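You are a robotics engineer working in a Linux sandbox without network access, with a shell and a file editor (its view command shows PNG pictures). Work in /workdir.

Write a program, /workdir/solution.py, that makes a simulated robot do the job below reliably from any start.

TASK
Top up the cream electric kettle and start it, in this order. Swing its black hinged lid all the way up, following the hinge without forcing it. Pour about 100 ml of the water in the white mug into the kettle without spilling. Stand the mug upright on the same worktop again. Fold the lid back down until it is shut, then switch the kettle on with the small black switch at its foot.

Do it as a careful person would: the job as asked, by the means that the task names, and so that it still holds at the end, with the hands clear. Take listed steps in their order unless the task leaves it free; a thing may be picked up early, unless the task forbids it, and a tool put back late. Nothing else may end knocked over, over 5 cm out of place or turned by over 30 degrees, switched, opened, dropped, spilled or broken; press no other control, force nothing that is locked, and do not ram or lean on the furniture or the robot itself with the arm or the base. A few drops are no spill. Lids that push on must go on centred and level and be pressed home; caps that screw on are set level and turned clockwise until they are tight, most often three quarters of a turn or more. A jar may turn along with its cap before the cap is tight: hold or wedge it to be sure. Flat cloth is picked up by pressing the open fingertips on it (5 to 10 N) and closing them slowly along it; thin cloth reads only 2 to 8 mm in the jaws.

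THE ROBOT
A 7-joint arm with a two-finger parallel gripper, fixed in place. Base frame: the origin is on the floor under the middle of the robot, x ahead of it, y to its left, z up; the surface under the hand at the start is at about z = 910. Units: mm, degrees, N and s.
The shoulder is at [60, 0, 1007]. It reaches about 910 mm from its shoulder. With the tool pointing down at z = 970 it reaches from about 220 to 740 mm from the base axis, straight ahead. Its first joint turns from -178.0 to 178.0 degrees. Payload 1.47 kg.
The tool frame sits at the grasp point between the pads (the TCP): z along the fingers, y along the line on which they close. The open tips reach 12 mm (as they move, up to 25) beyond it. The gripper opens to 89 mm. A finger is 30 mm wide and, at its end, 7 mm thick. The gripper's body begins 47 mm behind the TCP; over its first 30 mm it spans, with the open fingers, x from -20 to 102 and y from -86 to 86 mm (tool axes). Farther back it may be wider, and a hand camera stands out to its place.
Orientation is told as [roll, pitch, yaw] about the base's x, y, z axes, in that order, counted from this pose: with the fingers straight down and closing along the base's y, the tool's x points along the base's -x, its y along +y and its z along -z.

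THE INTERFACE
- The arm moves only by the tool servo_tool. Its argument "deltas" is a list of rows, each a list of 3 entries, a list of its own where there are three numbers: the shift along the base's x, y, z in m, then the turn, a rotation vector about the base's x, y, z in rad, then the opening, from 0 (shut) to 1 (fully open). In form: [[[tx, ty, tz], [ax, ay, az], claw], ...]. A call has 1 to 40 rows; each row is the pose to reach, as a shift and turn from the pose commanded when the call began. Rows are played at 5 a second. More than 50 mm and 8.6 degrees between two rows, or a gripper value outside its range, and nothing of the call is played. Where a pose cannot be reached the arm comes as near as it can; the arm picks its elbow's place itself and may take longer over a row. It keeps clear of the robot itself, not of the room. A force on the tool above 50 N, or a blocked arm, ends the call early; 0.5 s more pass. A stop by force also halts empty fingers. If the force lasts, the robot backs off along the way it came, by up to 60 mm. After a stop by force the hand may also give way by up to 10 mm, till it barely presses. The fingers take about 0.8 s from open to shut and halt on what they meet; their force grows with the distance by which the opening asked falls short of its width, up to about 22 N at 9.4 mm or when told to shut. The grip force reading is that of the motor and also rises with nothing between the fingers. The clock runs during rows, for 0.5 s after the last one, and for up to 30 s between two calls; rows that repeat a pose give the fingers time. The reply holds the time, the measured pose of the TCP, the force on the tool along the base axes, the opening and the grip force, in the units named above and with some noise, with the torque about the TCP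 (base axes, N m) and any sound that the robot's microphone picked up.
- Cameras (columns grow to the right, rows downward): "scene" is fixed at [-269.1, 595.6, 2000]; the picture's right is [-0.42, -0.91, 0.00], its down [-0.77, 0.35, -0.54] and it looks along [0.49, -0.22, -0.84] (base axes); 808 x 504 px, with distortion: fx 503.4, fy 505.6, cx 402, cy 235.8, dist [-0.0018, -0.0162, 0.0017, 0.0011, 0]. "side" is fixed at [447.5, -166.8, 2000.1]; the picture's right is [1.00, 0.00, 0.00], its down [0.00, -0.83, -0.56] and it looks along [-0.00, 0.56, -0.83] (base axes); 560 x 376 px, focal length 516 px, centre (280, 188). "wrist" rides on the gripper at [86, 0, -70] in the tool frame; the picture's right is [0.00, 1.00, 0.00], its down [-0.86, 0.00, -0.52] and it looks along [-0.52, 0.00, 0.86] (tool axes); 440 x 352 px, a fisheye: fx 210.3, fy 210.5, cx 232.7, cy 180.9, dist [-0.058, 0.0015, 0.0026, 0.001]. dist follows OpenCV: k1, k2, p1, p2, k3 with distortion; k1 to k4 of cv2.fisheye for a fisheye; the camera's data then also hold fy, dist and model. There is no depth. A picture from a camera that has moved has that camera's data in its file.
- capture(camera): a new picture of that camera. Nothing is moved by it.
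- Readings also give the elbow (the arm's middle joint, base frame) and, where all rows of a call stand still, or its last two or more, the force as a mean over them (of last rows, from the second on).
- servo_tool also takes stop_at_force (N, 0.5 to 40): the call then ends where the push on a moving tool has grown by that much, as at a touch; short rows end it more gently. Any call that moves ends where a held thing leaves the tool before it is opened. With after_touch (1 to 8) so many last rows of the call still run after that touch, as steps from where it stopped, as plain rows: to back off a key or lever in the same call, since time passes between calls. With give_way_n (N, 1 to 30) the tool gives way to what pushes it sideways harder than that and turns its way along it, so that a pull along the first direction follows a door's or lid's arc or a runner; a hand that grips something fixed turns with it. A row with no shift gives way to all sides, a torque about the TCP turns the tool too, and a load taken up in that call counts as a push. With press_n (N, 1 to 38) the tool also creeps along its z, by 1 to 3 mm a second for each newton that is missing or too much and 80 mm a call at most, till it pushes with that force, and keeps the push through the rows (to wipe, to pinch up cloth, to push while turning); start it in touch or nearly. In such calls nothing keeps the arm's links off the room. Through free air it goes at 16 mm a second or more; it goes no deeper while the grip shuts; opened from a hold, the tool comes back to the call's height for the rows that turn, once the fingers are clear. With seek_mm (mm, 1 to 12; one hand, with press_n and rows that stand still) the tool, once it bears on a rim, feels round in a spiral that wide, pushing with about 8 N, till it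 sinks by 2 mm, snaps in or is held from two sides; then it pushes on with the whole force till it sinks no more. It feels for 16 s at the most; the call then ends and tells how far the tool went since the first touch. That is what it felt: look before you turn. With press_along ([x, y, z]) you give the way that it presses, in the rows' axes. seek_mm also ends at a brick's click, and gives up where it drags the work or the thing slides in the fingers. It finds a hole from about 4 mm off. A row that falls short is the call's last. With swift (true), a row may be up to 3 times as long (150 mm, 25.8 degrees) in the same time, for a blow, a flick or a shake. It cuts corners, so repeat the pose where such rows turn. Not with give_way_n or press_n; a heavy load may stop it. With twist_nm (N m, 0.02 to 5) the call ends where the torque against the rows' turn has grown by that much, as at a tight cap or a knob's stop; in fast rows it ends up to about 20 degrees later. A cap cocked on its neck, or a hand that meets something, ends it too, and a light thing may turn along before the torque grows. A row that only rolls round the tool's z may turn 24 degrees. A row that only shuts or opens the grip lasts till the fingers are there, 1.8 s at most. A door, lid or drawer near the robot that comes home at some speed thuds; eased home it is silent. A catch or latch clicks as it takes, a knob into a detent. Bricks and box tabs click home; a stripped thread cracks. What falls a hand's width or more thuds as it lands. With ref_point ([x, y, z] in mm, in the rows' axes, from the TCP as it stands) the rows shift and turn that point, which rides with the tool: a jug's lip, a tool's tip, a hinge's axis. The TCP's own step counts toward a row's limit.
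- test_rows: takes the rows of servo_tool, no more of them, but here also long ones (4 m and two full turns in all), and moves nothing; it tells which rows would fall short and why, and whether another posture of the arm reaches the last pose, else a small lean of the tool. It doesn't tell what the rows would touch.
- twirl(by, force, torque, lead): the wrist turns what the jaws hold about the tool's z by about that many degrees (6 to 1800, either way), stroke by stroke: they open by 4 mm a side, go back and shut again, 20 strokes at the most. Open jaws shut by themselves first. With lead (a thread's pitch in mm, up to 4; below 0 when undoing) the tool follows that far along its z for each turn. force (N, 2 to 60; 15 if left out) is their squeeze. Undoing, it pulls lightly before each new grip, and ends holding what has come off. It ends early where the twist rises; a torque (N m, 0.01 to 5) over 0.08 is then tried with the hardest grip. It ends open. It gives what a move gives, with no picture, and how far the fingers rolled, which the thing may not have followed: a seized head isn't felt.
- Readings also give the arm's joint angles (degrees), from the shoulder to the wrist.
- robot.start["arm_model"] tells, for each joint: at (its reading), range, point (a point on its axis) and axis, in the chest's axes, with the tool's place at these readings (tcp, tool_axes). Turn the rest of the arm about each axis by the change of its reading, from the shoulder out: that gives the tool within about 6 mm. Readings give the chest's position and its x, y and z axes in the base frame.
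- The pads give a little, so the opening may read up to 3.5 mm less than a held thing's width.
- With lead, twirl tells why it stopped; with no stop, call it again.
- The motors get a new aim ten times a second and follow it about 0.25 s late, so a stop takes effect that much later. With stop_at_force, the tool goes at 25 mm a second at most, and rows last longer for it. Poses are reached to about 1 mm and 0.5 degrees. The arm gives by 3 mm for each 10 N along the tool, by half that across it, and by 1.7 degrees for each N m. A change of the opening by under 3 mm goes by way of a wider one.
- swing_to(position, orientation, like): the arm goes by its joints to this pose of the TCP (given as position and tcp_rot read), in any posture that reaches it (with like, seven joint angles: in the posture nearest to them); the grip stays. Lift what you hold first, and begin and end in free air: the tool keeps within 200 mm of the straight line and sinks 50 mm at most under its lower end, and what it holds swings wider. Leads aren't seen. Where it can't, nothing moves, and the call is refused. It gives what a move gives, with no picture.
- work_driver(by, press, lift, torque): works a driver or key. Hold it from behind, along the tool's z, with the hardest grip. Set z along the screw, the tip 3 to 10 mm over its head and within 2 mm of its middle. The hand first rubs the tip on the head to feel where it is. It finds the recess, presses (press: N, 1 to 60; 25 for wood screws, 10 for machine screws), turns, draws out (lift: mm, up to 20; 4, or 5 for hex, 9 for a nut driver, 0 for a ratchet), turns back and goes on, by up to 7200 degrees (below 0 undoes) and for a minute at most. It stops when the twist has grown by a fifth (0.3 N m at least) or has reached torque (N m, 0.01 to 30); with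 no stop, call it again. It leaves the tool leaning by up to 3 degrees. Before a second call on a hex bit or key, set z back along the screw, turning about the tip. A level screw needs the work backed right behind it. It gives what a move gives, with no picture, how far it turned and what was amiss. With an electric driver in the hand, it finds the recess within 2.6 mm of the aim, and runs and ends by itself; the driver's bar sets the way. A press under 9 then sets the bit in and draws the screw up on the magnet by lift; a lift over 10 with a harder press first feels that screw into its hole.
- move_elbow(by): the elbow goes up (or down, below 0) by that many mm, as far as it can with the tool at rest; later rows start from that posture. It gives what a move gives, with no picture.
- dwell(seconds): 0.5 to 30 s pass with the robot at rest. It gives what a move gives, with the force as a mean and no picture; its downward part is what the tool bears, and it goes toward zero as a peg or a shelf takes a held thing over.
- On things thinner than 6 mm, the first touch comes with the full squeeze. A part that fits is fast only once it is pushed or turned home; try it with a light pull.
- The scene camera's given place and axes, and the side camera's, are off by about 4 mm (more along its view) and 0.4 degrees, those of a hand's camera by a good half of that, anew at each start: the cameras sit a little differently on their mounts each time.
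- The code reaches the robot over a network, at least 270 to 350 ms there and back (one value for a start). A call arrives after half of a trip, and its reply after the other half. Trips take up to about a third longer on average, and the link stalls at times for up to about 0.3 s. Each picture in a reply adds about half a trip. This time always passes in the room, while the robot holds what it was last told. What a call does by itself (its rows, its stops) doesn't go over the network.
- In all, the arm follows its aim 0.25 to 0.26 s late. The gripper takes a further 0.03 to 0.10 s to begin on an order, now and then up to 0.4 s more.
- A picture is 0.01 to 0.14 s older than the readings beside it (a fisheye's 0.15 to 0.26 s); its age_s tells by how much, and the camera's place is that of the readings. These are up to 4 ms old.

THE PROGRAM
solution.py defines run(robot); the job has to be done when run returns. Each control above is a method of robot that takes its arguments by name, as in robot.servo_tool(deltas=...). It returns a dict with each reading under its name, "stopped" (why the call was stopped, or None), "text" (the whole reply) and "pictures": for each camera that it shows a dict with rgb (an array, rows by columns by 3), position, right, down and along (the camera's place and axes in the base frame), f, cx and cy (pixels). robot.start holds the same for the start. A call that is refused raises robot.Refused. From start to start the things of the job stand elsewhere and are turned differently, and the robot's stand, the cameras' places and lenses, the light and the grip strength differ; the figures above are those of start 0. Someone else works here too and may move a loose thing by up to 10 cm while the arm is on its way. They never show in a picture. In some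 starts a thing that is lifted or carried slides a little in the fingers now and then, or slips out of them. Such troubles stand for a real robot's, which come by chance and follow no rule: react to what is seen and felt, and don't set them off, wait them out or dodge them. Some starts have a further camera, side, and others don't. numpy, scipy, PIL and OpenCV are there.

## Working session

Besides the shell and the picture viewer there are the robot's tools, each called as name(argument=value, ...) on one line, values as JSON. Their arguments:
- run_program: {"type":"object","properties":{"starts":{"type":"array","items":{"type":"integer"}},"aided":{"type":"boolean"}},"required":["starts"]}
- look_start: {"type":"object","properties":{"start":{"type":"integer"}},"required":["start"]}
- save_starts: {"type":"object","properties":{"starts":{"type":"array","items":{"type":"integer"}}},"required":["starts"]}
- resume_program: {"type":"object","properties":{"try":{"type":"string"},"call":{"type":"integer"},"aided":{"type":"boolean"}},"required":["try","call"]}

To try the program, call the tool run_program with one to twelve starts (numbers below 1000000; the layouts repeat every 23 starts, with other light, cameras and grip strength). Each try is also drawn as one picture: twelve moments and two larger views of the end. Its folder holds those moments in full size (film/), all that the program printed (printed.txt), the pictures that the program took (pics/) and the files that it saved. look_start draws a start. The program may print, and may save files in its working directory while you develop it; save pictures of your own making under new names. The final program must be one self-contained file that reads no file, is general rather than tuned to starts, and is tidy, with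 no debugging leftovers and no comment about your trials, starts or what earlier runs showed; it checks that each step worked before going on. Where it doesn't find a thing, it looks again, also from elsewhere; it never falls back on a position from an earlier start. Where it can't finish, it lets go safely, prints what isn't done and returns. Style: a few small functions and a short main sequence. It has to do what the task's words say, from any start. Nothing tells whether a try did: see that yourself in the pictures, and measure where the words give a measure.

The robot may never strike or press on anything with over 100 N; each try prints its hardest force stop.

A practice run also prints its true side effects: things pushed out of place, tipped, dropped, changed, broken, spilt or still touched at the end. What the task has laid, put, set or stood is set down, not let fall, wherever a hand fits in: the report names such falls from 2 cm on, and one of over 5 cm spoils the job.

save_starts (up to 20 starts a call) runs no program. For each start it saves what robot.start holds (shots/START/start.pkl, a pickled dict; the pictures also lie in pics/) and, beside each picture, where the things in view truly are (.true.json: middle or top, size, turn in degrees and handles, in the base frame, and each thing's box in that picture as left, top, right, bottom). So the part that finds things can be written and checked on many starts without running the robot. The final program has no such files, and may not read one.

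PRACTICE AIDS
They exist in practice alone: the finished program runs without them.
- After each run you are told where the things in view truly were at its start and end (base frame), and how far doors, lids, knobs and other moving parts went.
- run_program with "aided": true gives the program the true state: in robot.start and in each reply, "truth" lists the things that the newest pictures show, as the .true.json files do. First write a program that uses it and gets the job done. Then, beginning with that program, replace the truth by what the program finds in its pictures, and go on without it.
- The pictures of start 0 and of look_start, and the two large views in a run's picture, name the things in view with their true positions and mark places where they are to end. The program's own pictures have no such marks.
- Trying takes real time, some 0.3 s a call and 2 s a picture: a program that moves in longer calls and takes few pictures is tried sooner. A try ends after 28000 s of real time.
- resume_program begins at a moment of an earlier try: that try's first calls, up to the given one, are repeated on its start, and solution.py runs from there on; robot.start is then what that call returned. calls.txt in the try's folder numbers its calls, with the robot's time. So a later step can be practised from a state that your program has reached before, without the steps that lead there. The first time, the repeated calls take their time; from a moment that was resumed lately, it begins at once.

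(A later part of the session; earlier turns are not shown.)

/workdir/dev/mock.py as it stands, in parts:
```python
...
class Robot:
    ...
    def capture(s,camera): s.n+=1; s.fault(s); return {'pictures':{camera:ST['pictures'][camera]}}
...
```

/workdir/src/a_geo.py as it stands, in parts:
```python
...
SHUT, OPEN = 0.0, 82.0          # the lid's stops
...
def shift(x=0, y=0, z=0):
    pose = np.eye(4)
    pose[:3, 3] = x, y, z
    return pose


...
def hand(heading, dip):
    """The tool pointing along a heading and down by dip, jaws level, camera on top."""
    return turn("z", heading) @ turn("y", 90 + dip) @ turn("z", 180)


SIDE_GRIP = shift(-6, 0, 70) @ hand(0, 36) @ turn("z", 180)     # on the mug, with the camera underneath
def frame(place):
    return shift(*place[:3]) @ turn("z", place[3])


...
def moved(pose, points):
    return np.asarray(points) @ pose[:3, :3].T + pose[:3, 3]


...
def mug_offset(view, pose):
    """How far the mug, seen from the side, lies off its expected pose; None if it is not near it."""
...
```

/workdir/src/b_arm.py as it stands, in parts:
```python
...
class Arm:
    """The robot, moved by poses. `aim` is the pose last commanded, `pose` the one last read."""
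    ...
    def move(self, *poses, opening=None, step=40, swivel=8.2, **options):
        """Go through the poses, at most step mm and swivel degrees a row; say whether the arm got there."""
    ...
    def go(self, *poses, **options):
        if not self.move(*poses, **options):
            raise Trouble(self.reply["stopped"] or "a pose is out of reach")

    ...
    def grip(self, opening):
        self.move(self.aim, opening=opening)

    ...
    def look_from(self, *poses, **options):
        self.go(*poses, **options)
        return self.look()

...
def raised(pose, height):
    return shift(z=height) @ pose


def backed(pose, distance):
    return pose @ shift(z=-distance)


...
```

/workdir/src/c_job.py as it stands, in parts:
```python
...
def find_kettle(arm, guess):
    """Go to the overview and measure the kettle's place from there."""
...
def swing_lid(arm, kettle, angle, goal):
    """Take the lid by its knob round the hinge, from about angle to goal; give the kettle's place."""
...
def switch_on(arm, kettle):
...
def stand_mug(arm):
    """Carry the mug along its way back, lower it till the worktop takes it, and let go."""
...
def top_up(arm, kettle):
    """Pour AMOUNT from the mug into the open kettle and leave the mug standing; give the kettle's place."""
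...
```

run_program(starts=[1012,1013,1014,1015,1016,1017,1018,1019,1020,1021,1022,1023], aided=false)

```text
start 1012: the program ran to its end; ended at 239 s after 110 calls; force stops 0; side effects: none; picture: runs/026_start1012/film.png
truly, at the start (base frame, mm): kettle lid middle [535.0, 499.0, 1125.0], turned to -0.0 degrees (shut 0.0, open 82.0); white mug middle [354.0, 286.0, 957.0], turned 65.0 degrees; kettle middle [554.0, 478.0, 1024.0], turned -45.0 degrees; right wash counter worktop top [396.0, 506.0, 910.0], turned -45.0 degrees; kettle switch middle [503.0, 393.0, 948.0], turned to 0.0 degrees (shut 0.0, open 14.0); teaspoon middle [445.0, 191.0, 917.0], turned 45.0 degrees
truly, at the end (base frame, mm): kettle lid middle [535.0, 498.0, 1125.0], turned to -0.0 degrees (shut 0.0, open 82.0); white mug middle [373.0, 404.0, 957.0], turned 24.0 degrees; kettle middle [554.0, 478.0, 1024.0], turned -45.0 degrees; right wash counter worktop top [396.0, 506.0, 910.0], turned -45.0 degrees; kettle switch middle [504.0, 394.0, 939.0], turned to 14.0 degrees (shut 0.0, open 14.0); teaspoon middle [445.0, 191.0, 917.0], turned 45.0 degrees; kettle base middle [532.0, 501.0, 921.0], turned -45.0 degrees; striped dish cloth middle [172.0, 495.0, 911.0]
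truly, parts that move: kettle lid turns from 0 (shut) to 82 (open) degrees: -0 at the start, -0 to 82 on the way, -0 at the end; kettle switch turns from 0 (shut) to 14 (open) degrees: 0 at the start, 0 to 14 on the way, 14 at the end; top wash counter drawer slides from 0 (shut) to 475 (open) mm: 0 at the start, 0 to 0 on the way, 0 at the end; second wash counter drawer slides from 0 (shut) to 475 (open) mm: 0 at the start, 0 to 0 on the way, 0 at the end
Poured about 100 ml.

start 1013: the program ran to its end; ended at 234 s after 109 calls; force stops 0; side effects: none; picture: runs/026_start1013/film.png
truly, at the start (base frame, mm): kettle lid middle [534.0, 499.0, 1125.0], turned to -0.0 degrees (shut 0.0, open 82.0); white mug middle [319.0, 284.0, 957.0], turned 100.0 degrees; kettle middle [554.0, 479.0, 1024.0], turned -45.0 degrees; right wash counter worktop top [396.0, 506.0, 910.0], turned -45.0 degrees; kettle switch middle [503.0, 393.0, 948.0], turned to 0.0 degrees (shut 0.0, open 14.0)
truly, at the end (base frame, mm): kettle lid middle [535.0, 498.0, 1125.0], turned to -0.0 degrees (shut 0.0, open 82.0); white mug middle [370.0, 404.0, 957.0], turned 27.0 degrees; kettle middle [554.0, 478.0, 1024.0], turned -45.0 degrees; right wash counter worktop top [396.0, 506.0, 910.0], turned -45.0 degrees; kettle switch middle [504.0, 394.0, 939.0], turned to 14.0 degrees (shut 0.0, open 14.0); teaspoon middle [445.0, 191.0, 917.0], turned 45.0 degrees; kettle base middle [532.0, 501.0, 921.0], turned -45.0 degrees; striped dish cloth middle [172.0, 495.0, 911.0]
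truly, parts that move: kettle lid turns from 0 (shut) to 82 (open) degrees: -0 at the start, -0 to 82 on the way, -0 at the end; kettle switch turns from 0 (shut) to 14 (open) degrees: 0 at the start, 0 to 14 on the way, 14 at the end; top wash counter drawer slides from 0 (shut) to 475 (open) mm: 0 at the start, 0 to 0 on the way, 0 at the end; second wash counter drawer slides from 0 (shut) to 475 (open) mm: 0 at the start, 0 to 0 on the way, 0 at the end
Poured about 112 ml.

start 1014: the program ran to its end; ended at 244 s after 109 calls; force stops 0; side effects: none; picture: runs/026_start1014/film.png
truly, at the start (base frame, mm): kettle lid middle [605.0, 499.0, 1125.0], turned to -0.0 degrees (shut 0.0, open 82.0); white mug middle [352.0, 258.0, 957.0], turned -100.0 degrees; kettle middle [625.0, 479.0, 1024.0], turned -45.0 degrees; right wash counter worktop top [467.0, 506.0, 910.0], turned -45.0 degrees; kettle switch middle [573.0, 393.0, 948.0], turned to 0.0 degrees (shut 0.0, open 14.0); striped dish cloth middle [243.0, 495.0, 911.0]
truly, at the end (base frame, mm): kettle lid middle [606.0, 498.0, 1125.0], turned to -0.0 degrees (shut 0.0, open 82.0); white mug middle [441.0, 406.0, 957.0], turned 39.0 degrees; kettle middle [625.0, 478.0, 1024.0], turned -44.0 degrees; right wash counter worktop top [467.0, 506.0, 910.0], turned -45.0 degrees; kettle switch middle [575.0, 393.0, 938.0], turned to 14.0 degrees (shut 0.0, open 14.0); teaspoon middle [516.0, 191.0, 917.0], turned 45.0 degrees; kettle base middle [602.0, 501.0, 921.0], turned -45.0 degrees; striped dish cloth middle [243.0, 495.0, 911.0]
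truly, parts that move: kettle lid turns from 0 (shut) to 82 (open) degrees: -0 at the start, -0 to 82 on the way, -0 at the end; kettle switch turns from 0 (shut) to 14 (open) degrees: 0 at the start, 0 to 14 on the way, 14 at the end; top wash counter drawer slides from 0 (shut) to 475 (open) mm: 0 at the start, 0 to 0 on the way, 0 at the end; second wash counter drawer slides from 0 (shut) to 475 (open) mm: 0 at the start, 0 to 0 on the way, 0 at the end
Poured about 98 ml.

start 1015: the program ran to its end; ended at 253 s after 112 calls; force stops 0; side effects: none; picture: runs/026_start1015/film.png
truly, at the start (base frame, mm): kettle lid middle [534.0, 499.0, 1125.0], turned to -0.0 degrees (shut 0.0, open 82.0); white mug middle [321.0, 336.0, 957.0], turned -149.0 degrees; kettle middle [554.0, 479.0, 1024.0], turned -45.0 degrees; right wash counter worktop top [396.0, 506.0, 910.0], turned -45.0 degrees; kettle switch middle [503.0, 393.0, 948.0], turned to 0.0 degrees (shut 0.0, open 14.0)
truly, at the end (base frame, mm): kettle lid middle [535.0, 498.0, 1125.0], turned to -0.0 degrees (shut 0.0, open 82.0); white mug middle [373.0, 406.0, 957.0], turned 23.0 degrees; kettle middle [554.0, 478.0, 1024.0], turned -45.0 degrees; right wash counter worktop top [396.0, 506.0, 910.0], turned -45.0 degrees; kettle switch middle [504.0, 394.0, 939.0], turned to 14.0 degrees (shut 0.0, open 14.0); teaspoon middle [445.0, 191.0, 917.0], turned 45.0 degrees; kettle base middle [532.0, 501.0, 921.0], turned -45.0 degrees; striped dish cloth middle [172.0, 495.0, 911.0]
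truly, parts that move: kettle lid turns from 0 (shut) to 82 (open) degrees: -0 at the start, -0 to 82 on the way, -0 at the end; kettle switch turns from 0 (shut) to 14 (open) degrees: 0 at the start, 0 to 14 on the way, 14 at the end; top wash counter drawer slides from 0 (shut) to 475 (open) mm: 0 at the start, 0 to 0 on the way, 0 at the end; second wash counter drawer slides from 0 (shut) to 475 (open) mm: 0 at the start, 0 to 0 on the way, 0 at the end
Poured about 105 ml.

start 1016: the program ran to its end; ended at 251 s after 112 calls; force stops 0; side effects: none; picture: runs/026_start1016/film.png
truly, at the start (base frame, mm): kettle lid middle [499.0, 463.0, 1125.0], turned to -0.0 degrees (shut 0.0, open 82.0); white mug middle [278.0, 209.0, 957.0], turned -61.0 degrees; kettle middle [518.0, 443.0, 1024.0], turned -45.0 degrees; right wash counter worktop top [361.0, 471.0, 910.0], turned -45.0 degrees; kettle switch middle [467.0, 358.0, 948.0], turned to 0.0 degrees (shut 0.0, open 14.0)
truly, at the end (base frame, mm): kettle lid middle [500.0, 464.0, 1125.0], turned to -0.0 degrees (shut 0.0, open 82.0); white mug middle [338.0, 375.0, 957.0], turned 30.0 degrees; kettle middle [519.0, 443.0, 1024.0], turned -45.0 degrees; right wash counter worktop top [361.0, 471.0, 910.0], turned -45.0 degrees; kettle switch middle [468.0, 359.0, 939.0], turned to 14.0 degrees (shut 0.0, open 14.0); teaspoon middle [410.0, 156.0, 917.0], turned 45.0 degrees; striped dish cloth middle [137.0, 460.0, 911.0]; kettle base middle [496.0, 466.0, 921.0], turned -45.0 degrees
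truly, parts that move: kettle lid turns from 0 (shut) to 82 (open) degrees: -0 at the start, -0 to 82 on the way, -0 at the end; kettle switch turns from 0 (shut) to 14 (open) degrees: 0 at the start, 0 to 14 on the way, 14 at the end; top wash counter drawer slides from 0 (shut) to 475 (open) mm: 0 at the start, 0 to 0 on the way, 0 at the end; second wash counter drawer slides from 0 (shut) to 475 (open) mm: 0 at the start, 0 to 0 on the way, 0 at the end
Poured about 103 ml.

start 1017: the program ran to its end; ended at 249 s after 113 calls; force stops 0; side effects: none; picture: runs/026_start1017/film.png
truly, at the start (base frame, mm): kettle lid middle [570.0, 534.0, 1125.0], turned to -0.0 degrees (shut 0.0, open 82.0); white mug middle [470.0, 340.0, 957.0], turned -121.0 degrees; kettle middle [589.0, 514.0, 1024.0], turned -45.0 degrees; right wash counter worktop top [432.0, 541.0, 910.0], turned -45.0 degrees; kettle switch middle [538.0, 428.0, 948.0], turned to 0.0 degrees (shut 0.0, open 14.0)
truly, at the end (base frame, mm): kettle lid middle [570.0, 533.0, 1125.0], turned to -0.0 degrees (shut 0.0, open 82.0); white mug middle [408.0, 437.0, 957.0], turned 25.0 degrees; kettle middle [589.0, 513.0, 1024.0], turned -44.0 degrees; right wash counter worktop top [432.0, 541.0, 910.0], turned -45.0 degrees; kettle switch middle [539.0, 429.0, 939.0], turned to 14.0 degrees (shut 0.0, open 14.0); teaspoon middle [481.0, 226.0, 917.0], turned 45.0 degrees; striped dish cloth middle [208.0, 530.0, 911.0]; kettle base middle [567.0, 536.0, 921.0], turned -45.0 degrees
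truly, parts that move: kettle lid turns from 0 (shut) to 82 (open) degrees: -0 at the start, -0 to 82 on the way, -0 at the end; kettle switch turns from 0 (shut) to 14 (open) degrees: 0 at the start, 0 to 14 on the way, 14 at the end; top wash counter drawer slides from 0 (shut) to 475 (open) mm: 0 at the start, 0 to 0 on the way, 0 at the end; second wash counter drawer slides from 0 (shut) to 475 (open) mm: 0 at the start, 0 to 0 on the way, 0 at the end
Poured about 103 ml.

start 1018: the program ran to its end; ended at 249 s after 110 calls; force stops 0; side effects: none; picture: runs/026_start1018/film.png
truly, at the start (base frame, mm): kettle lid middle [534.0, 428.0, 1125.0], turned to -0.0 degrees (shut 0.0, open 82.0); white mug middle [427.0, 217.0, 957.0], turned -139.0 degrees; kettle middle [554.0, 408.0, 1024.0], turned -45.0 degrees; right wash counter worktop top [396.0, 435.0, 910.0], turned -45.0 degrees; kettle switch middle [503.0, 323.0, 948.0], turned to 0.0 degrees (shut 0.0, open 14.0)
truly, at the end (base frame, mm): kettle lid middle [536.0, 428.0, 1125.0], turned to -0.0 degrees (shut 0.0, open 82.0); white mug middle [373.0, 329.0, 957.0], turned 25.0 degrees; kettle middle [555.0, 408.0, 1024.0], turned -44.0 degrees; right wash counter worktop top [396.0, 435.0, 910.0], turned -45.0 degrees; kettle switch middle [506.0, 323.0, 939.0], turned to 14.0 degrees (shut 0.0, open 14.0); teaspoon middle [445.0, 120.0, 917.0], turned 45.0 degrees; kettle base middle [532.0, 430.0, 921.0], turned -45.0 degrees; striped dish cloth middle [172.0, 424.0, 911.0]
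truly, parts that move: kettle lid turns from 0 (shut) to 82 (open) degrees: -0 at the start, -0 to 82 on the way, -0 at the end; kettle switch turns from 0 (shut) to 14 (open) degrees: 0 at the start, 0 to 14 on the way, 14 at the end; top wash counter drawer slides from 0 (shut) to 475 (open) mm: 0 at the start, 0 to 0 on the way, 0 at the end; second wash counter drawer slides from 0 (shut) to 475 (open) mm: 0 at the start, 0 to 0 on the way, 0 at the end
Poured about 103 ml.

start 1019: the program ran to its end; ended at 246 s after 110 calls; force stops 0; side effects: none; picture: runs/026_start1019/film.png
truly, at the start (base frame, mm): kettle lid middle [534.0, 499.0, 1125.0], turned to -0.0 degrees (shut 0.0, open 82.0); white mug middle [262.0, 273.0, 957.0], turned 73.0 degrees; kettle middle [554.0, 479.0, 1024.0], turned -45.0 degrees; right wash counter worktop top [396.0, 506.0, 910.0], turned -45.0 degrees; kettle switch middle [503.0, 393.0, 948.0], turned to 0.0 degrees (shut 0.0, open 14.0)
truly, at the end (base frame, mm): kettle lid middle [536.0, 498.0, 1125.0], turned to -0.0 degrees (shut 0.0, open 82.0); white mug middle [372.0, 405.0, 957.0], turned 26.0 degrees; kettle middle [556.0, 478.0, 1024.0], turned -44.0 degrees; right wash counter worktop top [396.0, 506.0, 910.0], turned -45.0 degrees; kettle switch middle [506.0, 394.0, 939.0], turned to 14.0 degrees (shut 0.0, open 14.0); teaspoon middle [445.0, 191.0, 917.0], turned 45.0 degrees; kettle base middle [532.0, 501.0, 921.0], turned -45.0 degrees; striped dish cloth middle [172.0, 495.0, 911.0]
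truly, parts that move: kettle lid turns from 0 (shut) to 82 (open) degrees: -0 at the start, -0 to 82 on the way, -0 at the end; kettle switch turns from 0 (shut) to 14 (open) degrees: 0 at the start, 0 to 14 on the way, 14 at the end; top wash counter drawer slides from 0 (shut) to 475 (open) mm: 0 at the start, 0 to 0 on the way, 0 at the end; second wash counter drawer slides from 0 (shut) to 475 (open) mm: 0 at the start, 0 to 0 on the way, 0 at the end
Poured about 97 ml.

start 1020: the program ran to its end; ended at 256 s after 110 calls; force stops 0; side effects: none; picture: runs/026_start1020/film.png
truly, at the start (base frame, mm): kettle lid middle [534.0, 569.0, 1125.0], turned to -0.0 degrees (shut 0.0, open 82.0); white mug middle [305.0, 319.0, 957.0], turned -103.0 degrees; kettle middle [554.0, 549.0, 1024.0], turned -45.0 degrees; right wash counter worktop top [396.0, 577.0, 910.0], turned -45.0 degrees; kettle switch middle [503.0, 464.0, 948.0], turned to 0.0 degrees (shut 0.0, open 14.0)
truly, at the end (base frame, mm): kettle lid middle [535.0, 569.0, 1125.0], turned to -0.0 degrees (shut 0.0, open 82.0); white mug middle [372.0, 476.0, 957.0], turned 24.0 degrees; kettle middle [555.0, 549.0, 1024.0], turned -44.0 degrees; right wash counter worktop top [396.0, 577.0, 910.0], turned -45.0 degrees; kettle switch middle [505.0, 465.0, 939.0], turned to 14.0 degrees (shut 0.0, open 14.0); teaspoon middle [445.0, 262.0, 917.0], turned 45.0 degrees; kettle base middle [532.0, 572.0, 921.0], turned -45.0 degrees; striped dish cloth middle [172.0, 566.0, 911.0]
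truly, parts that move: kettle lid turns from 0 (shut) to 82 (open) degrees: -0 at the start, -0 to 82 on the way, -0 at the end; kettle switch turns from 0 (shut) to 14 (open) degrees: 0 at the start, 0 to 14 on the way, 14 at the end; top wash counter drawer slides from 0 (shut) to 475 (open) mm: 0 at the start, 0 to 0 on the way, 0 at the end; second wash counter drawer slides from 0 (shut) to 475 (open) mm: 0 at the start, 0 to 0 on the way, 0 at the end
Poured about 101 ml.

start 1021: the program ran to its end; ended at 242 s after 110 calls; force stops 0; side effects: none; picture: runs/026_start1021/film.png
truly, at the start (base frame, mm): kettle lid middle [731.0, 24.0, 1125.0], turned to -0.0 degrees (shut 0.0, open 82.0); white mug middle [405.0, 54.0, 957.0], turned 128.0 degrees; kettle middle [730.0, -4.0, 1024.0], turned -90.0 degrees; right wash counter worktop top [638.0, 127.0, 910.0], turned -90.0 degrees; kettle switch middle [633.0, -28.0, 948.0], turned to 0.0 degrees (shut 0.0, open 14.0)
truly, at the end (base frame, mm): kettle lid middle [731.0, 25.0, 1125.0], turned to -0.0 degrees (shut 0.0, open 82.0); white mug middle [550.0, 76.0, 957.0], turned -17.0 degrees; kettle middle [731.0, -3.0, 1024.0], turned -90.0 degrees; right wash counter worktop top [638.0, 127.0, 910.0], turned -90.0 degrees; kettle switch middle [635.0, -27.0, 939.0], turned to 14.0 degrees (shut 0.0, open 14.0); teaspoon middle [450.0, -130.0, 917.0], turned 0.0 degrees; striped dish cloth middle [472.0, 278.0, 911.0]; kettle base middle [730.0, 28.0, 921.0], turned -90.0 degrees
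truly, parts that move: kettle lid turns from 0 (shut) to 82 (open) degrees: -0 at the start, -0 to 82 on the way, -0 at the end; kettle switch turns from 0 (shut) to 14 (open) degrees: 0 at the start, 0 to 14 on the way, 14 at the end; top wash counter drawer slides from 0 (shut) to 475 (open) mm: 0 at the start, 0 to 0 on the way, 0 at the end; second wash counter drawer slides from 0 (shut) to 475 (open) mm: 0 at the start, 0 to 0 on the way, 0 at the end
Poured about 98 ml.

start 1022: the program ran to its end; ended at 242 s after 110 calls; force stops 0; side effects: none; picture: runs/026_start1022/film.png
truly, at the start (base frame, mm): kettle lid middle [534.0, 499.0, 1125.0], turned to -0.0 degrees (shut 0.0, open 82.0); white mug middle [377.0, 394.0, 957.0], turned 116.0 degrees; kettle middle [554.0, 479.0, 1024.0], turned -45.0 degrees; right wash counter worktop top [396.0, 506.0, 910.0], turned -45.0 degrees; kettle switch middle [503.0, 393.0, 948.0], turned to 0.0 degrees (shut 0.0, open 14.0)
truly, at the end (base frame, mm): kettle lid middle [535.0, 499.0, 1125.0], turned to -0.0 degrees (shut 0.0, open 82.0); white mug middle [372.0, 405.0, 957.0], turned 25.0 degrees; kettle middle [555.0, 479.0, 1024.0], turned -45.0 degrees; right wash counter worktop top [396.0, 506.0, 910.0], turned -45.0 degrees; kettle switch middle [504.0, 395.0, 939.0], turned to 14.0 degrees (shut 0.0, open 14.0); teaspoon middle [445.0, 191.0, 917.0], turned 45.0 degrees; striped dish cloth middle [172.0, 495.0, 911.0]; kettle base middle [532.0, 501.0, 921.0], turned -45.0 degrees
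truly, parts that move: kettle lid turns from 0 (shut) to 82 (open) degrees: -0 at the start, -0 to 82 on the way, -0 at the end; kettle switch turns from 0 (shut) to 14 (open) degrees: 0 at the start, 0 to 14 on the way, 14 at the end; top wash counter drawer slides from 0 (shut) to 475 (open) mm: 0 at the start, 0 to 0 on the way, 0 at the end; second wash counter drawer slides from 0 (shut) to 475 (open) mm: 0 at the start, 0 to 0 on the way, 0 at the end
Poured about 104 ml.

start 1023: the program ran to its end; ended at 183 s after 104 calls; force stops 0; side effects: clean mug tipped; spilled 139 ml or g; clean mug was dropped, not set down; something was spilt; picture: runs/026_start1023/film.png
truly, at the start (base frame, mm): kettle lid middle [605.0, 499.0, 1125.0], turned to -0.0 degrees (shut 0.0, open 82.0); white mug middle [479.0, 291.0, 957.0], turned -123.0 degrees; kettle middle [625.0, 479.0, 1024.0], turned -45.0 degrees; right wash counter worktop top [467.0, 506.0, 910.0], turned -45.0 degrees; kettle switch middle [573.0, 393.0, 948.0], turned to 0.0 degrees (shut 0.0, open 14.0)
truly, at the end (base frame, mm): kettle lid middle [640.0, 464.0, 1182.0], turned to 82.0 degrees (shut 0.0, open 82.0); white mug middle [473.0, 289.0, 941.0], turned -7.0 degrees; kettle middle [624.0, 479.0, 1024.0], turned -45.0 degrees; right wash counter worktop top [467.0, 506.0, 910.0], turned -45.0 degrees; kettle switch middle [573.0, 393.0, 948.0], turned to 0.0 degrees (shut 0.0, open 14.0); teaspoon middle [516.0, 191.0, 917.0], turned 45.0 degrees; striped dish cloth middle [243.0, 495.0, 911.0]; kettle base middle [602.0, 501.0, 921.0], turned -45.0 degrees; top wash counter drawer middle [462.0, 422.0, 787.0], slid to -0.0 (shut 0.0, open 475.0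)
truly, parts that move: kettle lid turns from 0 (shut) to 82 (open) degrees: -0 at the start, -0 to 82 on the way, 82 at the end; kettle switch turns from 0 (shut) to 14 (open) degrees: 0 at the start, 0 to 0 on the way, 0 at the end; top wash counter drawer slides from 0 (shut) to 475 (open) mm: 0 at the start, 0 to 0 on the way, -0 at the end; second wash counter drawer slides from 0 (shut) to 475 (open) mm: 0 at the start, 0 to 0 on the way, 0 at the end
Not done: pour the water and stand the mug; shut the lid; switch the kettle on (no upright mug is in sight).
```

View /workdir/runs/026_start1023/film.png

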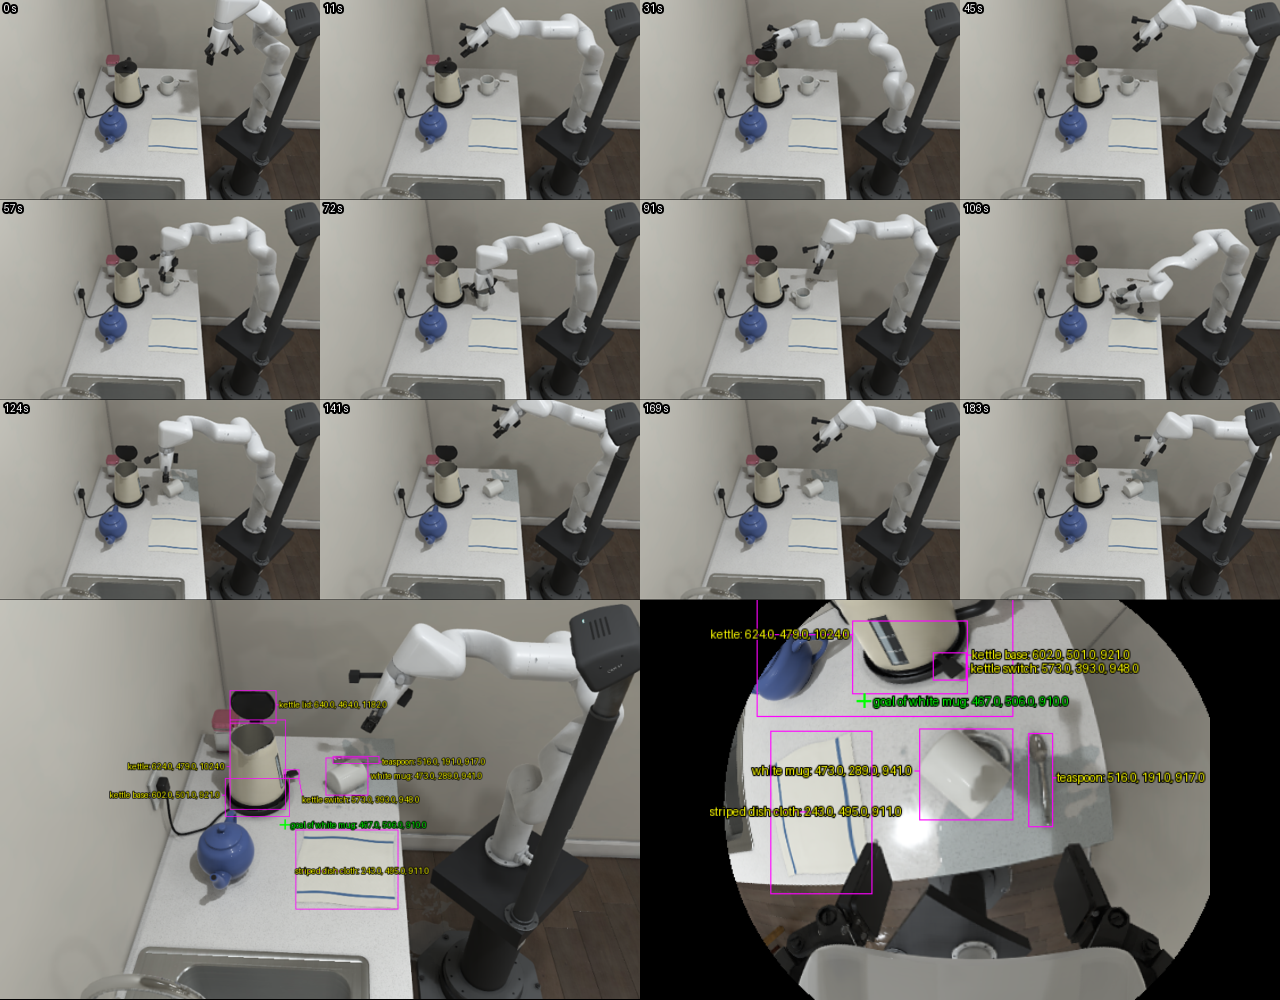

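```bash
cd /workdir/runs/026_start1023 && ls . pics film | head -80; cut -c1-220 calls.txt | sed -n 35,80p
```

```text
.:
calls.txt
film
film.png
pics
printed.txt
solution.py

film:
00_0s.png
01_11s.png
02_31s.png
03_45s.png
04_57s.png
05_72s.png
06_91s.png
07_106s.png
08_124s.png
09_141s.png
10_169s.png
11_183s.png

pics:
000_scene.json
000_scene.png
000_side.json
000_side.png
000_wrist.json
000_wrist.png
005_wrist.json
005_wrist.png
008_wrist.json
008_wrist.png
012_wrist.json
012_wrist.png
031_wrist.json
031_wrist.png
035_wrist.json
035_wrist.png
037_wrist.json
037_wrist.png
040_wrist.json
040_wrist.png
042_wrist.json
042_wrist.png
045_wrist.json
045_wrist.png
059_wrist.json
059_wrist.png
061_wrist.json
061_wrist.png
064_wrist.json
064_wrist.png
066_wrist.json
066_wrist.png
069_wrist.json
069_wrist.png
079_wrist.json
079_wrist.png
084_wrist.json
084_wrist.png
087_wrist.json
087_wrist.png
090_wrist.json
090_wrist.png
092_wrist.json
092_wrist.png
094_wrist.json
094_wrist.png
098_wrist.json
098_wrist.png
100_wrist.json
100_wrist.png
103_wrist.json
103_wrist.png
105_wrist.json
105_wrist.png
108_wrist.json
108_wrist.png
111_wrist.json
35 56.9 s servo_tool
36 57.2 s capture
37 60.8 s servo_tool
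38 62.5 s servo_tool
39 64.3 s servo_tool
40 72.1 s servo_tool
41 76.1 s servo_tool
42 77.5 s servo_tool
43 80.5 s servo_tool
44 83.8 s swing_to
45 85.0 s servo_tool
46 85.4 s capture
47 88.1 s servo_tool
48 88.5 s capture
49 90.9 s servo_tool
50 91.2 s capture
51 93.1 s servo_tool
52 93.4 s capture
53 99.7 s servo_tool
54 100.0 s capture
55 104.4 s servo_tool
56 106.0 s servo_tool
57 107.8 s servo_tool
58 111.3 s servo_tool
59 112.5 s servo_tool
60 114.5 s servo_tool
61 117.0 s servo_tool
62 117.3 s capture
63 123.4 s servo_tool
64 125.2 s swing_to
65 126.4 s servo_tool
66 126.7 s capture
67 128.0 s swing_to
68 129.2 s servo_tool
69 129.5 s capture
70 132.8 s servo_tool
71 133.1 s capture
72 135.5 s servo_tool
73 135.8 s capture
74 137.7 s servo_tool
75 138.0 s capture
76 140.7 s swing_to
77 142.7 s servo_tool
78 143.0 s capture
79 147.0 s servo_tool
80 147.4 s capture
```

```bash
cd /workdir && cat dev/hook.py; cut -c1-400 runs/026_start1023/printed.txt; cat dev/lg.sh; ls runs/024_start46001; sh dev/lg.sh 024_start46001 "." 260 | sed -n 50,75p
```

```text
# ---- development hook
import inspect as _insp, time as _time, sys as _sys, traceback as _tb
_log=open('log.txt','w',buffering=1); _st={'n':0,'truth':{}}
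def _f(x):
    if isinstance(x,(tuple,list)): return '('+' '.join(map(_f,x))+')'
    if isinstance(x,np.ndarray): return str(np.round(x[:3,3] if x.shape==(4,4) else x,1).tolist()).replace(',','')
    if isinstance(x,(float,np.floating)): return '%.2f'%x
    if isinstance(x,View): return 'view'
    return str(x)
def _who(): return '/'.join([f.function for f in _insp.stack(0)[2:9] if f.function not in('rows','move','go','note','w','run','_run','<module>','_run_code','_run_module_as_main')][:2][::-1])
_note=Arm.note
def _n(self,reply,aim=None):
    _note(self,reply,aim); e=np.zeros(3) if aim is None else (self.pose-aim)[:3,3]
    known=('time','position','tcp_rot','wrist_','mean force','gripper_w','grasp_f','joint angles','elbow','chest','joints allow')
    print('#%d'%_st['n'],_who(),reply['time'],'e',_f(e),'q',*np.round(reply['joint angles']).astype(int),'F',*(reply.get('mean force') or reply['wrist_force']),'T',*reply['wrist_torque'],'w',reply['gripper_width'],reply['stopped'] or '',*['|'+l for l in reply['text'].split('\n') if not l.startswith(known)],_tr(self,reply),file=_log); _st['n']+=1
def _tr(self,reply):
    try: return _tr2(self,reply)
    except Exception as e: return 'ERR %r'%e
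def _tr2(self,reply):
    T={t['name']:t for t in reply.get('truth',[])}; s=''
    if 'white mug' in T:
        m=T['white mug']
        if holds_mug(self): s+=' HELD '+_f(moved(np.linalg.inv(self.pose),m['centre']))+' tilt %s z %s'%(m.get('tilt'),m.get('foot_top_z'))
    for n,t in T.items():
        old=_st['truth'].get(n)
        if old is not None and n not in('kettle lid','kettle switch') and np.abs(np.array(t.get('centre',[0]))-old.get('centre',[0])).max()>6 and not (n=='white mug' and holds_mug(self)): s+=' MOVED %s %s %s->%s %s'%(n,old['centre'],old.get('yaw'),t['centre'],t.get('yaw'))
        _st['truth'][n]=t
    return s
Arm.note=_n
_look=Arm.look
def _l(self,camera='wrist'):
    o=self.robot.capture(camera=camera); T={t['name']:t for t in o.get('truth',[])}; s=''
    if 'white mug' in T:
        m=T['white mug']; _st['mug']=m; s+=' MUG '+_f(np.array(m['centre'])-[18*np.cos(np.radians(m['yaw'])),18*np.sin(np.radians(m['yaw'])),47])+' %s'%m['yaw']+' in tool '+_f(moved(np.linalg.inv(self.pose),m['centre']))+' '+str({k:v for k,v in m.items() if k not in('name','centre','yaw','box','size','handles')})
    if 'kettle' in T:
        m=T['kettle']; s+=' KET '+_f(np.array(m['centre'])-[31.5*np.cos(np.radians(m['yaw'])),31.5*np.sin(np.radians(m['yaw'])),114])+' %s'%m['yaw']
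    print('#%d'%_st['n'],'look',camera,_tr(self,o),s,file=_log); _st['n']+=1
    v=View(o['pictures'][camera],self.camera_error*(camera=='wrist')); _st.setdefault('views',[]).append((_st['n']-1,_who(),self.pose,self.camera_error,o['pictures'][camera],T))
    return v
Arm.look=_l
def _wrap(name):
    f=globals()[name]
    def w(*a,**k):
        r=f(*a,**k); print('    ',name,'->',_f(r),file=_log); return r
    globals()[name]=w
for _name in 'spot_kettle camera_error fit_kettle lid_angle spot_mug fit_mug handle_yaw switch_glow carry_knob pour tilt_leaving mug_offset recheck_kettle mug_still_at'.split():
    if _name in globals(): _wrap(_name)
_run=run
def run(robot):
    try: _run(robot)
    except Exception: print(_tb.format_exc()[-200:]); _tb.print_exc(file=_log)
    finally:
        import pickle; pickle.dump(_st.get('views'),open('views.pkl','wb'))
Not done: pour the water and stand the mug; shut the lid; switch the kettle on (no upright mug is in sight).
# usage: lg.sh run pattern
sed -E "s/ KET .*//; s/'foot_top_z'/z/; s/: the force on the tool changed.*/ FORCE/; s/look wrist  //" runs/$1/log.txt | grep -E "$2" | cut -c1-${3:-170}
calls.txt
film
film.png
log.txt
pics
printed.txt
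solution.py
views.pkl
#36  MUG [322.1 266.3 910.0] 100.0 in tool [16.7 -3.5 82.1] {'tilt': 0, z: [910.0, 1005.0]}
     fit_mug -> ([321.0 267.4 910.5 47.6] 0.46)
#37 shift_mug/take_mug 65.0 e [0.1 -0.1 -0.3] q 55 -19 -9 133 -3 66 -36 F -0.4 -0.1 -0.4 T 0.03 0.0 0.03 w 88.8  
#38 take_mug/grip 67.0 e [0.1 -0.1 -0.1] q 55 -19 -9 133 -3 66 -36 F 0.04 -0.05 0.12 T 0.01 -0.01 -0.01 w 78.8   HELD [16.7 -4.1 26.4] tilt 0 z [910.0, 1005.0]
#39 take_mug/carry 68.9 e [-0.2 -0.2 0.4] q 55 -20 -8 131 -3 69 -36 F 0.2 0.0 -4.3 T -0.01 -0.03 0.03 w 78.8   HELD [16.8 -4.8 25.9] tilt 0 z [928.0, 1023.0]
#40 shift_mug/carry 74.8 e [0.3 0.1 -0.2] q 57 4 -4 107 0 70 43 F -0.1 -0.4 -3.4 T 0.02 -0.02 -0.02 w 78.8   HELD [17.3 -5.0 26.3] tilt 0 z [928.0, 1023.0]
#41 shift_mug/stand_mug 78.8 e [-0.0 0.3 7.8] q 57 4 -4 109 0 67 43 F 1.2 0.8 -2.0 T 0.02 -0.02 0.0 w 78.8 stopped in row 16 FORCE
#42 stand_mug/grip 80.3 e [0.0 0.0 0.1] q 57 4 -4 109 0 67 43 F -0.24 -0.03 -0.5 T 0.03 -0.01 0.0 w 88.8  
#43 ready_mug/shift_mug 83.3 e [-0.2 -0.2 -0.2] q 55 10 -2 67 0 104 43 F 0.8 -0.1 0.0 T 0.03 0.04 -0.03 w 88.8  
#44 survey/swing 85.3 e [-0.2 0.0 -0.1] q 45 -34 3 114 0 58 3 F -0.5 -0.7 -0.1 T -0.02 0.0 -0.03 w 88.8  
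#45 survey/grip 86.6 e [-0.0 0.2 0.1] q 45 -34 3 114 0 58 3 F 0.21 0.15 0.04 T 0.04 0.0 -0.04 w 88.8  
#46  MUG [354.3 395.3 910.0] 29.0 in tool [-160.3 -46.5 292.1] {'tilt': 0, z: [910.0, 1005.0]}
     spot_mug -> ([352.0 398.6 911.3 47.5] 0.82)
#47 find_mug/look_from 89.8 e [0.2 -0.3 0.3] q 50 -23 17 124 3 60 12 F -1.0 0.2 -0.2 T 0.01 0.0 0.02 w 88.8  
#48  MUG [354.3 395.3 910.0] 29.0 in tool [39.2 121.0 154.4] {'tilt': 0, z: [910.0, 1005.0]}
#49 find_mug/look_from 92.6 e [0.7 -1.1 -0.8] q 42 -22 -4 124 4 60 -18 F 0.6 0.5 0.5 T -0.02 0.02 -0.02 w 88.8  
#50  MUG [354.3 395.3 910.0] 29.0 in tool [39.2 -99.6 153.8] {'tilt': 0, z: [910.0, 1005.0]}
#51 find_mug/look_from 94.8 e [-0.2 -1.1 0.6] q 47 -26 5 132 4 49 -3 F -0.1 0.6 0.1 T -0.02 -0.02 0.0 w 88.8  
#52  MUG [354.3 395.3 910.0] 29.0 in tool [7.5 11.1 141.0] {'tilt': 0, z: [910.0, 1005.0]}
     fit_mug -> ([353.9 394.9 910.5 46.9] 0.51)
     handle_yaw -> (27 0.40)
#53 top_up/look_from 101.1 e [0.2 0.1 0.3] q 66 -16 14 137 -60 59 -72 F -0.6 -0.3 -0.3 T 0.01 0.02 -0.02 w 88.8  
#54  MUG [354.3 395.3 910.0] 29.0 in tool [5.9 7.7 112.3] {'tilt': 0, z: [910.0, 1005.0]}
     mug_offset -> [0.3 0.2 2.7]
#55 pour_from/take_mug 106.1 e [0.8 -0.5 -0.4] q 60 -8 9 136 -71 50 -66 F 0.2 -0.1 0.6 T 0.03 -0.01 -0.04 w 88.8  
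#56 take_mug/grip 107.8 e [0.5 -0.3 0.0] q 60 -8 9 136 -71 50 -67 F -0.24 0.12 -0.06 T -0.01 0.0 -0.03 w 77.6   HELD [5.3 8.0 32.7] tilt 0 z [910.0, 1005.0]
```

```bash
cd /workdir && python -c "
from PIL import Image
ims=[Image.open('runs/026_start1023/'+p).convert('RGB') for p in ['pics/069_wrist.png','pics/079_wrist.png','film/07_106s.png','film/08_124s.png']]
print([i.size for i in ims])
W=Image.new('RGB',(1280,900))
W.paste(ims[0].resize((640,512)),(0,0));W.paste(ims[1].resize((640,512)),(640,0))
W.paste(ims[2].resize((640,400)),(0,512));W.paste(ims[3].resize((640,400)),(640,512))
W.save('dev/v1023.png')"
```

```text
[(440, 352), (440, 352), (640, 400), (640, 400)]
```

View /workdir/dev/v1023.png

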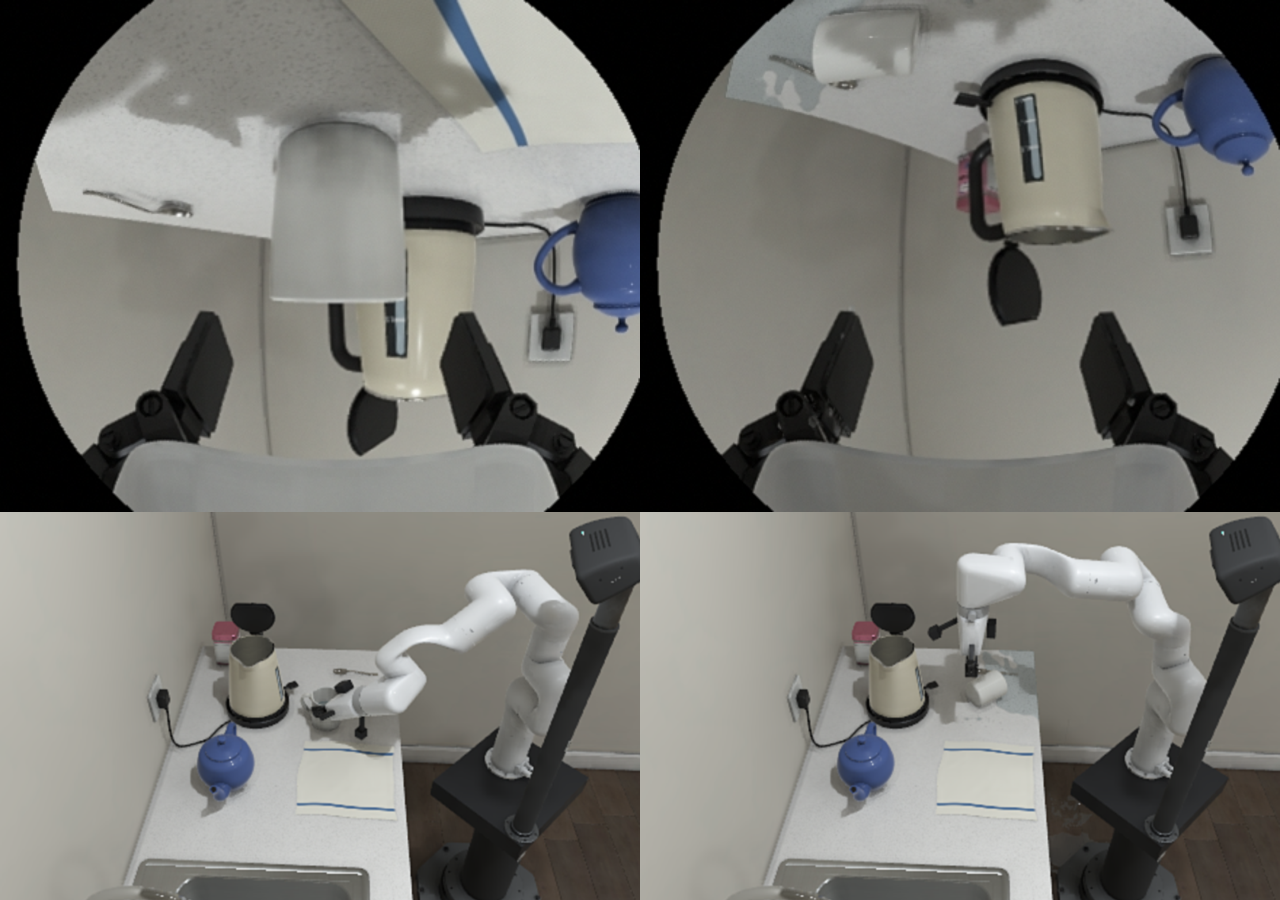

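```bash
cd /workdir && sh dev/lg.sh 024_start46001 "^#(5[5-9]|6[0-4]) " 420; echo; sed -n 55,62p runs/026_start1022/calls.txt; echo; sed -n 55,62p runs/026_start1023/calls.txt; cp solution.py dev/solution_026.py
```

```text
#55 pour_from/take_mug 106.1 e [0.8 -0.5 -0.4] q 60 -8 9 136 -71 50 -66 F 0.2 -0.1 0.6 T 0.03 -0.01 -0.04 w 88.8  
#56 take_mug/grip 107.8 e [0.5 -0.3 0.0] q 60 -8 9 136 -71 50 -67 F -0.24 0.12 -0.06 T -0.01 0.0 -0.03 w 77.6   HELD [5.3 8.0 32.7] tilt 0 z [910.0, 1005.0]
#57 take_mug/carry 109.6 e [0.4 -0.1 0.2] q 60 -9 9 135 -68 50 -70 F 0.6 -0.1 -4.4 T 0.0 0.02 0.01 w 77.6   HELD [5.1 7.9 31.5] tilt 0 z [928.0, 1023.0]
#58 pour_from/carry 112.4 e [0.3 -0.4 -76.7] q 61 -16 9 127 -57 57 -87 F -0.4 0.8 -0.4 T 0.01 0.04 0.01 w 0.3 stopped in row 10: the held thing left the tool; the commanded pose is now the measured one |stopped in row 10: the held thing left the tool; the commanded pose is now the measured one  MOVED white mug [370.0, 404.0, 976.0] 29.0->[368.0, 414.0, 957.0] 30.0
#59 let_go/grip 114.1 e [0.0 -0.1 -1.1] q 61 -16 9 127 -57 57 -87 F -0.19 0.23 0.0 T 0.01 0.01 0.03 w 43.8  
#60 let_go 118.8 e [-0.4 0.2 -1.6] q 65 -22 16 124 -50 69 -90 F -0.5 -0.3 -0.5 T -0.03 0.03 0.01 w 43.8  

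55 102.9 s servo_tool
56 104.9 s servo_tool
57 106.7 s servo_tool
58 110.5 s servo_tool
59 110.9 s capture
60 116.7 s servo_tool
61 117.0 s capture
62 118.4 s servo_tool

55 104.4 s servo_tool
56 106.0 s servo_tool
57 107.8 s servo_tool
58 111.3 s servo_tool
59 112.5 s servo_tool
60 114.5 s servo_tool
61 117.0 s servo_tool
62 117.3 s capture
```

```bash
cd /workdir && cat > solution.py <<'E'
def run(robot):
    print(robot.start["text"][:900])
E
```

```text
(no output)
```

resume_program(try="026_start1023", call=58, aided=true)

```text
start 1023: the program ran to its end; ended at 109 s after 0 calls; force stops 0; side effects: clean mug tipped; spilled 139 ml or g; clean mug was dropped, not set down; something was spilt; picture: runs/027_start1023/film.png
truly, at the start (base frame, mm): kettle lid middle [605.0, 499.0, 1125.0], turned to -0.0 degrees (shut 0.0, open 82.0); white mug middle [479.0, 291.0, 957.0], turned -123.0 degrees; kettle middle [625.0, 479.0, 1024.0], turned -45.0 degrees; right wash counter worktop top [467.0, 506.0, 910.0], turned -45.0 degrees; kettle switch middle [573.0, 393.0, 948.0], turned to 0.0 degrees (shut 0.0, open 14.0)
truly, at the end (base frame, mm): kettle lid middle [640.0, 464.0, 1182.0], turned to 82.0 degrees (shut 0.0, open 82.0); white mug middle [482.0, 321.0, 941.0], turned 3.0 degrees; kettle middle [625.0, 479.0, 1024.0], turned -45.0 degrees; right wash counter worktop top [467.0, 506.0, 910.0], turned -45.0 degrees; kettle switch middle [574.0, 393.0, 948.0], turned to 0.0 degrees (shut 0.0, open 14.0); kettle base middle [602.0, 501.0, 921.0], turned -45.0 degrees; striped dish cloth middle [243.0, 495.0, 911.0]; teaspoon middle [516.0, 191.0, 917.0], turned 45.0 degrees; teapot lid middle [441.0,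 719.0, 1039.0], turned -45.0 degrees; top wash counter drawer middle [462.0, 422.0, 787.0], slid to 0.0 (shut 0.0, open 475.0); teapot middle [438.0, 721.0, 969.0], turned -45.0 degrees; kettle plug middle [628.0, 770.0, 1090.0], turned -45.0 degrees; kettle base cord middle [609.0, 716.0, 949.0]; lid middle [841.0, 432.0, 1017.0], turned -45.0 degrees
truly, parts that move: kettle lid turns from 0 (shut) to 82 (open) degrees: -0 at the start, -0 to 82 on the way, 82 at the end; kettle switch turns from 0 (shut) to 14 (open) degrees: 0 at the start, 0 to 0 on the way, 0 at the end; top wash counter drawer slides from 0 (shut) to 475 (open) mm: 0 at the start, 0 to 0 on the way, 0 at the end; second wash counter drawer slides from 0 (shut) to 475 (open) mm: 0 at the start, 0 to 0 on the way, 0 at the end
time: 109.0
position: [420.7, 395.8, 1161.6]
tcp_rot: [0.3, -54.3, 4.1]
wrist_force: [-0.3, -0.3, 0.9]
wrist_torque: [0.02, 0.04, 0.07]
gripper_width: 0.0
grasp_force: 22.1
joint angles: [61.3, -11.4, 0.7, 115.3, -55.9, 55.7, -97.3]
elbow: [54.9, -6.2, 1303.1]
joints allow a turn about the tool's z of: [270.0, -80.0]
chest position: [-0.2, -0.1, 1006.9]
chest axes: [[1.0, 0.0, 0.0001], [0.0, 1.0, 0.0001], [-0.0001, -0.0001, 1.0]]
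stopped in row 13: the held thing left the tool; the commanded pose is now the measured one
```

```bash
cd /workdir && cat src/a_geo.py src/b_arm.py > solution.py && cat >> solution.py <<'E'

def run(robot):
    arm = Arm(robot); arm.opening = 0.0
    def tell(tag):
        o = robot.capture(camera="wrist"); m = [t for t in o.get("truth", []) if t["name"] == "white mug"]
        r = arm.reply
        print(tag, "z %.0f" % arm.pose[2, 3], "w", r["gripper_width"], "g", r["grasp_force"], "F", r["wrist_force"][2], r["stopped"],
              m and (np.round(moved(np.linalg.inv(arm.pose), m[0]["centre"]), 1).tolist(), m[0].get("tilt")))
    tell("start")
    for k in range(7):
        ok = arm.move(raised(arm.aim, 26), step=14)
        tell(k)
        if not ok: break
E
```

```text
(no output)
```

resume_program(try="026_start1023", call=57, aided=true)

```text
start 1023: the program ran to its end; ended at 115 s after 9 calls; force stops 0; side effects: spilled 11 ml or g; clean mug was dropped, not set down; something was spilt; picture: runs/028_start1023/film.png
truly, at the start (base frame, mm): kettle lid middle [605.0, 499.0, 1125.0], turned to -0.0 degrees (shut 0.0, open 82.0); white mug middle [479.0, 291.0, 957.0], turned -123.0 degrees; kettle middle [625.0, 479.0, 1024.0], turned -45.0 degrees; right wash counter worktop top [467.0, 506.0, 910.0], turned -45.0 degrees; kettle switch middle [573.0, 393.0, 948.0], turned to 0.0 degrees (shut 0.0, open 14.0)
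truly, at the end (base frame, mm): kettle lid middle [640.0, 464.0, 1182.0], turned to 82.0 degrees (shut 0.0, open 82.0); white mug middle [434.0, 384.0, 957.0], turned 27.0 degrees; kettle middle [625.0, 479.0, 1024.0], turned -45.0 degrees; right wash counter worktop top [467.0, 506.0, 910.0], turned -45.0 degrees; kettle switch middle [574.0, 393.0, 948.0], turned to 0.0 degrees (shut 0.0, open 14.0); striped dish cloth middle [243.0, 495.0, 911.0]; kettle base middle [602.0, 501.0, 921.0], turned -45.0 degrees; teaspoon middle [516.0, 191.0, 917.0], turned 45.0 degrees; top wash counter drawer middle [462.0, 422.0, 787.0], slid to 0.0 (shut 0.0, open 475.0); teapot lid middle [441.0, 719.0, 1039.0], turned -45.0 degrees; teapot middle [438.0, 721.0, 969.0], turned -45.0 degrees; kettle base cord middle [609.0, 716.0, 949.0]; kettle plug middle [628.0, 770.0, 1090.0], turned -45.0 degrees; lid middle [841.0, 432.0, 1017.0], turned -45.0 degrees; tea tin middle [841.0, 432.0, 966.0], turned -45.0 degrees
truly, parts that move: kettle lid turns from 0 (shut) to 82 (open) degrees: -0 at the start, -0 to 82 on the way, 82 at the end; kettle switch turns from 0 (shut) to 14 (open) degrees: 0 at the start, 0 to 0 on the way, 0 at the end; top wash counter drawer slides from 0 (shut) to 475 (open) mm: 0 at the start, 0 to 0 on the way, 0 at the end; second wash counter drawer slides from 0 (shut) to 475 (open) mm: 0 at the start, 0 to 0 on the way, 0 at the end
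start z 999 w 77.9 g 28.2 F -3.9 None ([5.2, 6.7, 31.4], 0)
0 z 1024 w 77.9 g 27.8 F -4.3 None ([5.4, 6.3, 31.8], 0)
1 z 1050 w 77.9 g 27.5 F -4.3 None ([5.4, 6.7, 31.7], 0)
2 z 1076 w 77.9 g 27.7 F -4.8 None ([5.8, 6.3, 31.5], 0)
3 z 1103 w 0.2 g 21.5 F -0.9 stopped in row 3: the held thing left the tool; the commanded pose is now the measured one ([110.6, -13.3, 96.0], 0)
```

```bash
cd /workdir && sh dev/lg.sh 024_start46001 "camera_error|recheck_kettle|fit_kettle" 200 | head; head -3 runs/024_start46001/calls.txt; sed -n 55,60p runs/024_start46001/calls.txt
```

```text
     camera_error -> ([1.5 0.8 4.0] 0.45)
     fit_kettle -> ([529.8 501.2 909.5 -45.1] 0.26)
     fit_kettle -> ([530.4 501.7 911.7 -45.2] 0.30)
     recheck_kettle -> [530.4 501.7 911.7 -45.2]
     fit_kettle -> ([532.6 500.6 911.3 -45.2] 0.20)
     recheck_kettle -> [532.6 500.6 911.3 -45.2]
1 1.2 s servo_tool
2 6.7 s swing_to
3 8.0 s dwell
55 106.1 s servo_tool
56 107.8 s servo_tool
57 109.6 s servo_tool
58 112.4 s servo_tool
59 114.1 s servo_tool
60 118.8 s servo_tool
```

```bash
cd /workdir && cat src/a_geo.py src/b_arm.py src/c_job.py > solution.py && cat >> solution.py <<'E'

def run(robot):
    arm = Arm(robot); arm.opening = 0.0; arm.camera_error = np.array([1.5, 0.8, 4.0])
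    kettle = np.array([532.6, 500.6, 911.3, -45.2])
    stance = frame([353.9, 394.9, 910.5, kettle[3] + 50])
    arm.hold, arm.worktop, arm.way_back = SIDE_GRIP, 910.5, [raised(stance, 30)]
    arm.grip(0)
    stand_mug(arm)
    over = stance @ shift(-20, 0, 230)
    mug_offset(arm.look_from(backed(arm.aim, 80), step=12), stance)
    arm.go(raised(arm.aim, 50), over @ hand(150, 90), over @ hand(40, 90))
    kettle = top_up(arm, find_kettle(arm, kettle))
    switch_on(arm, swing_lid(arm, kettle, OPEN, SHUT))
E
cat dev/hook.py >> solution.py
```

```text
(no output)
```

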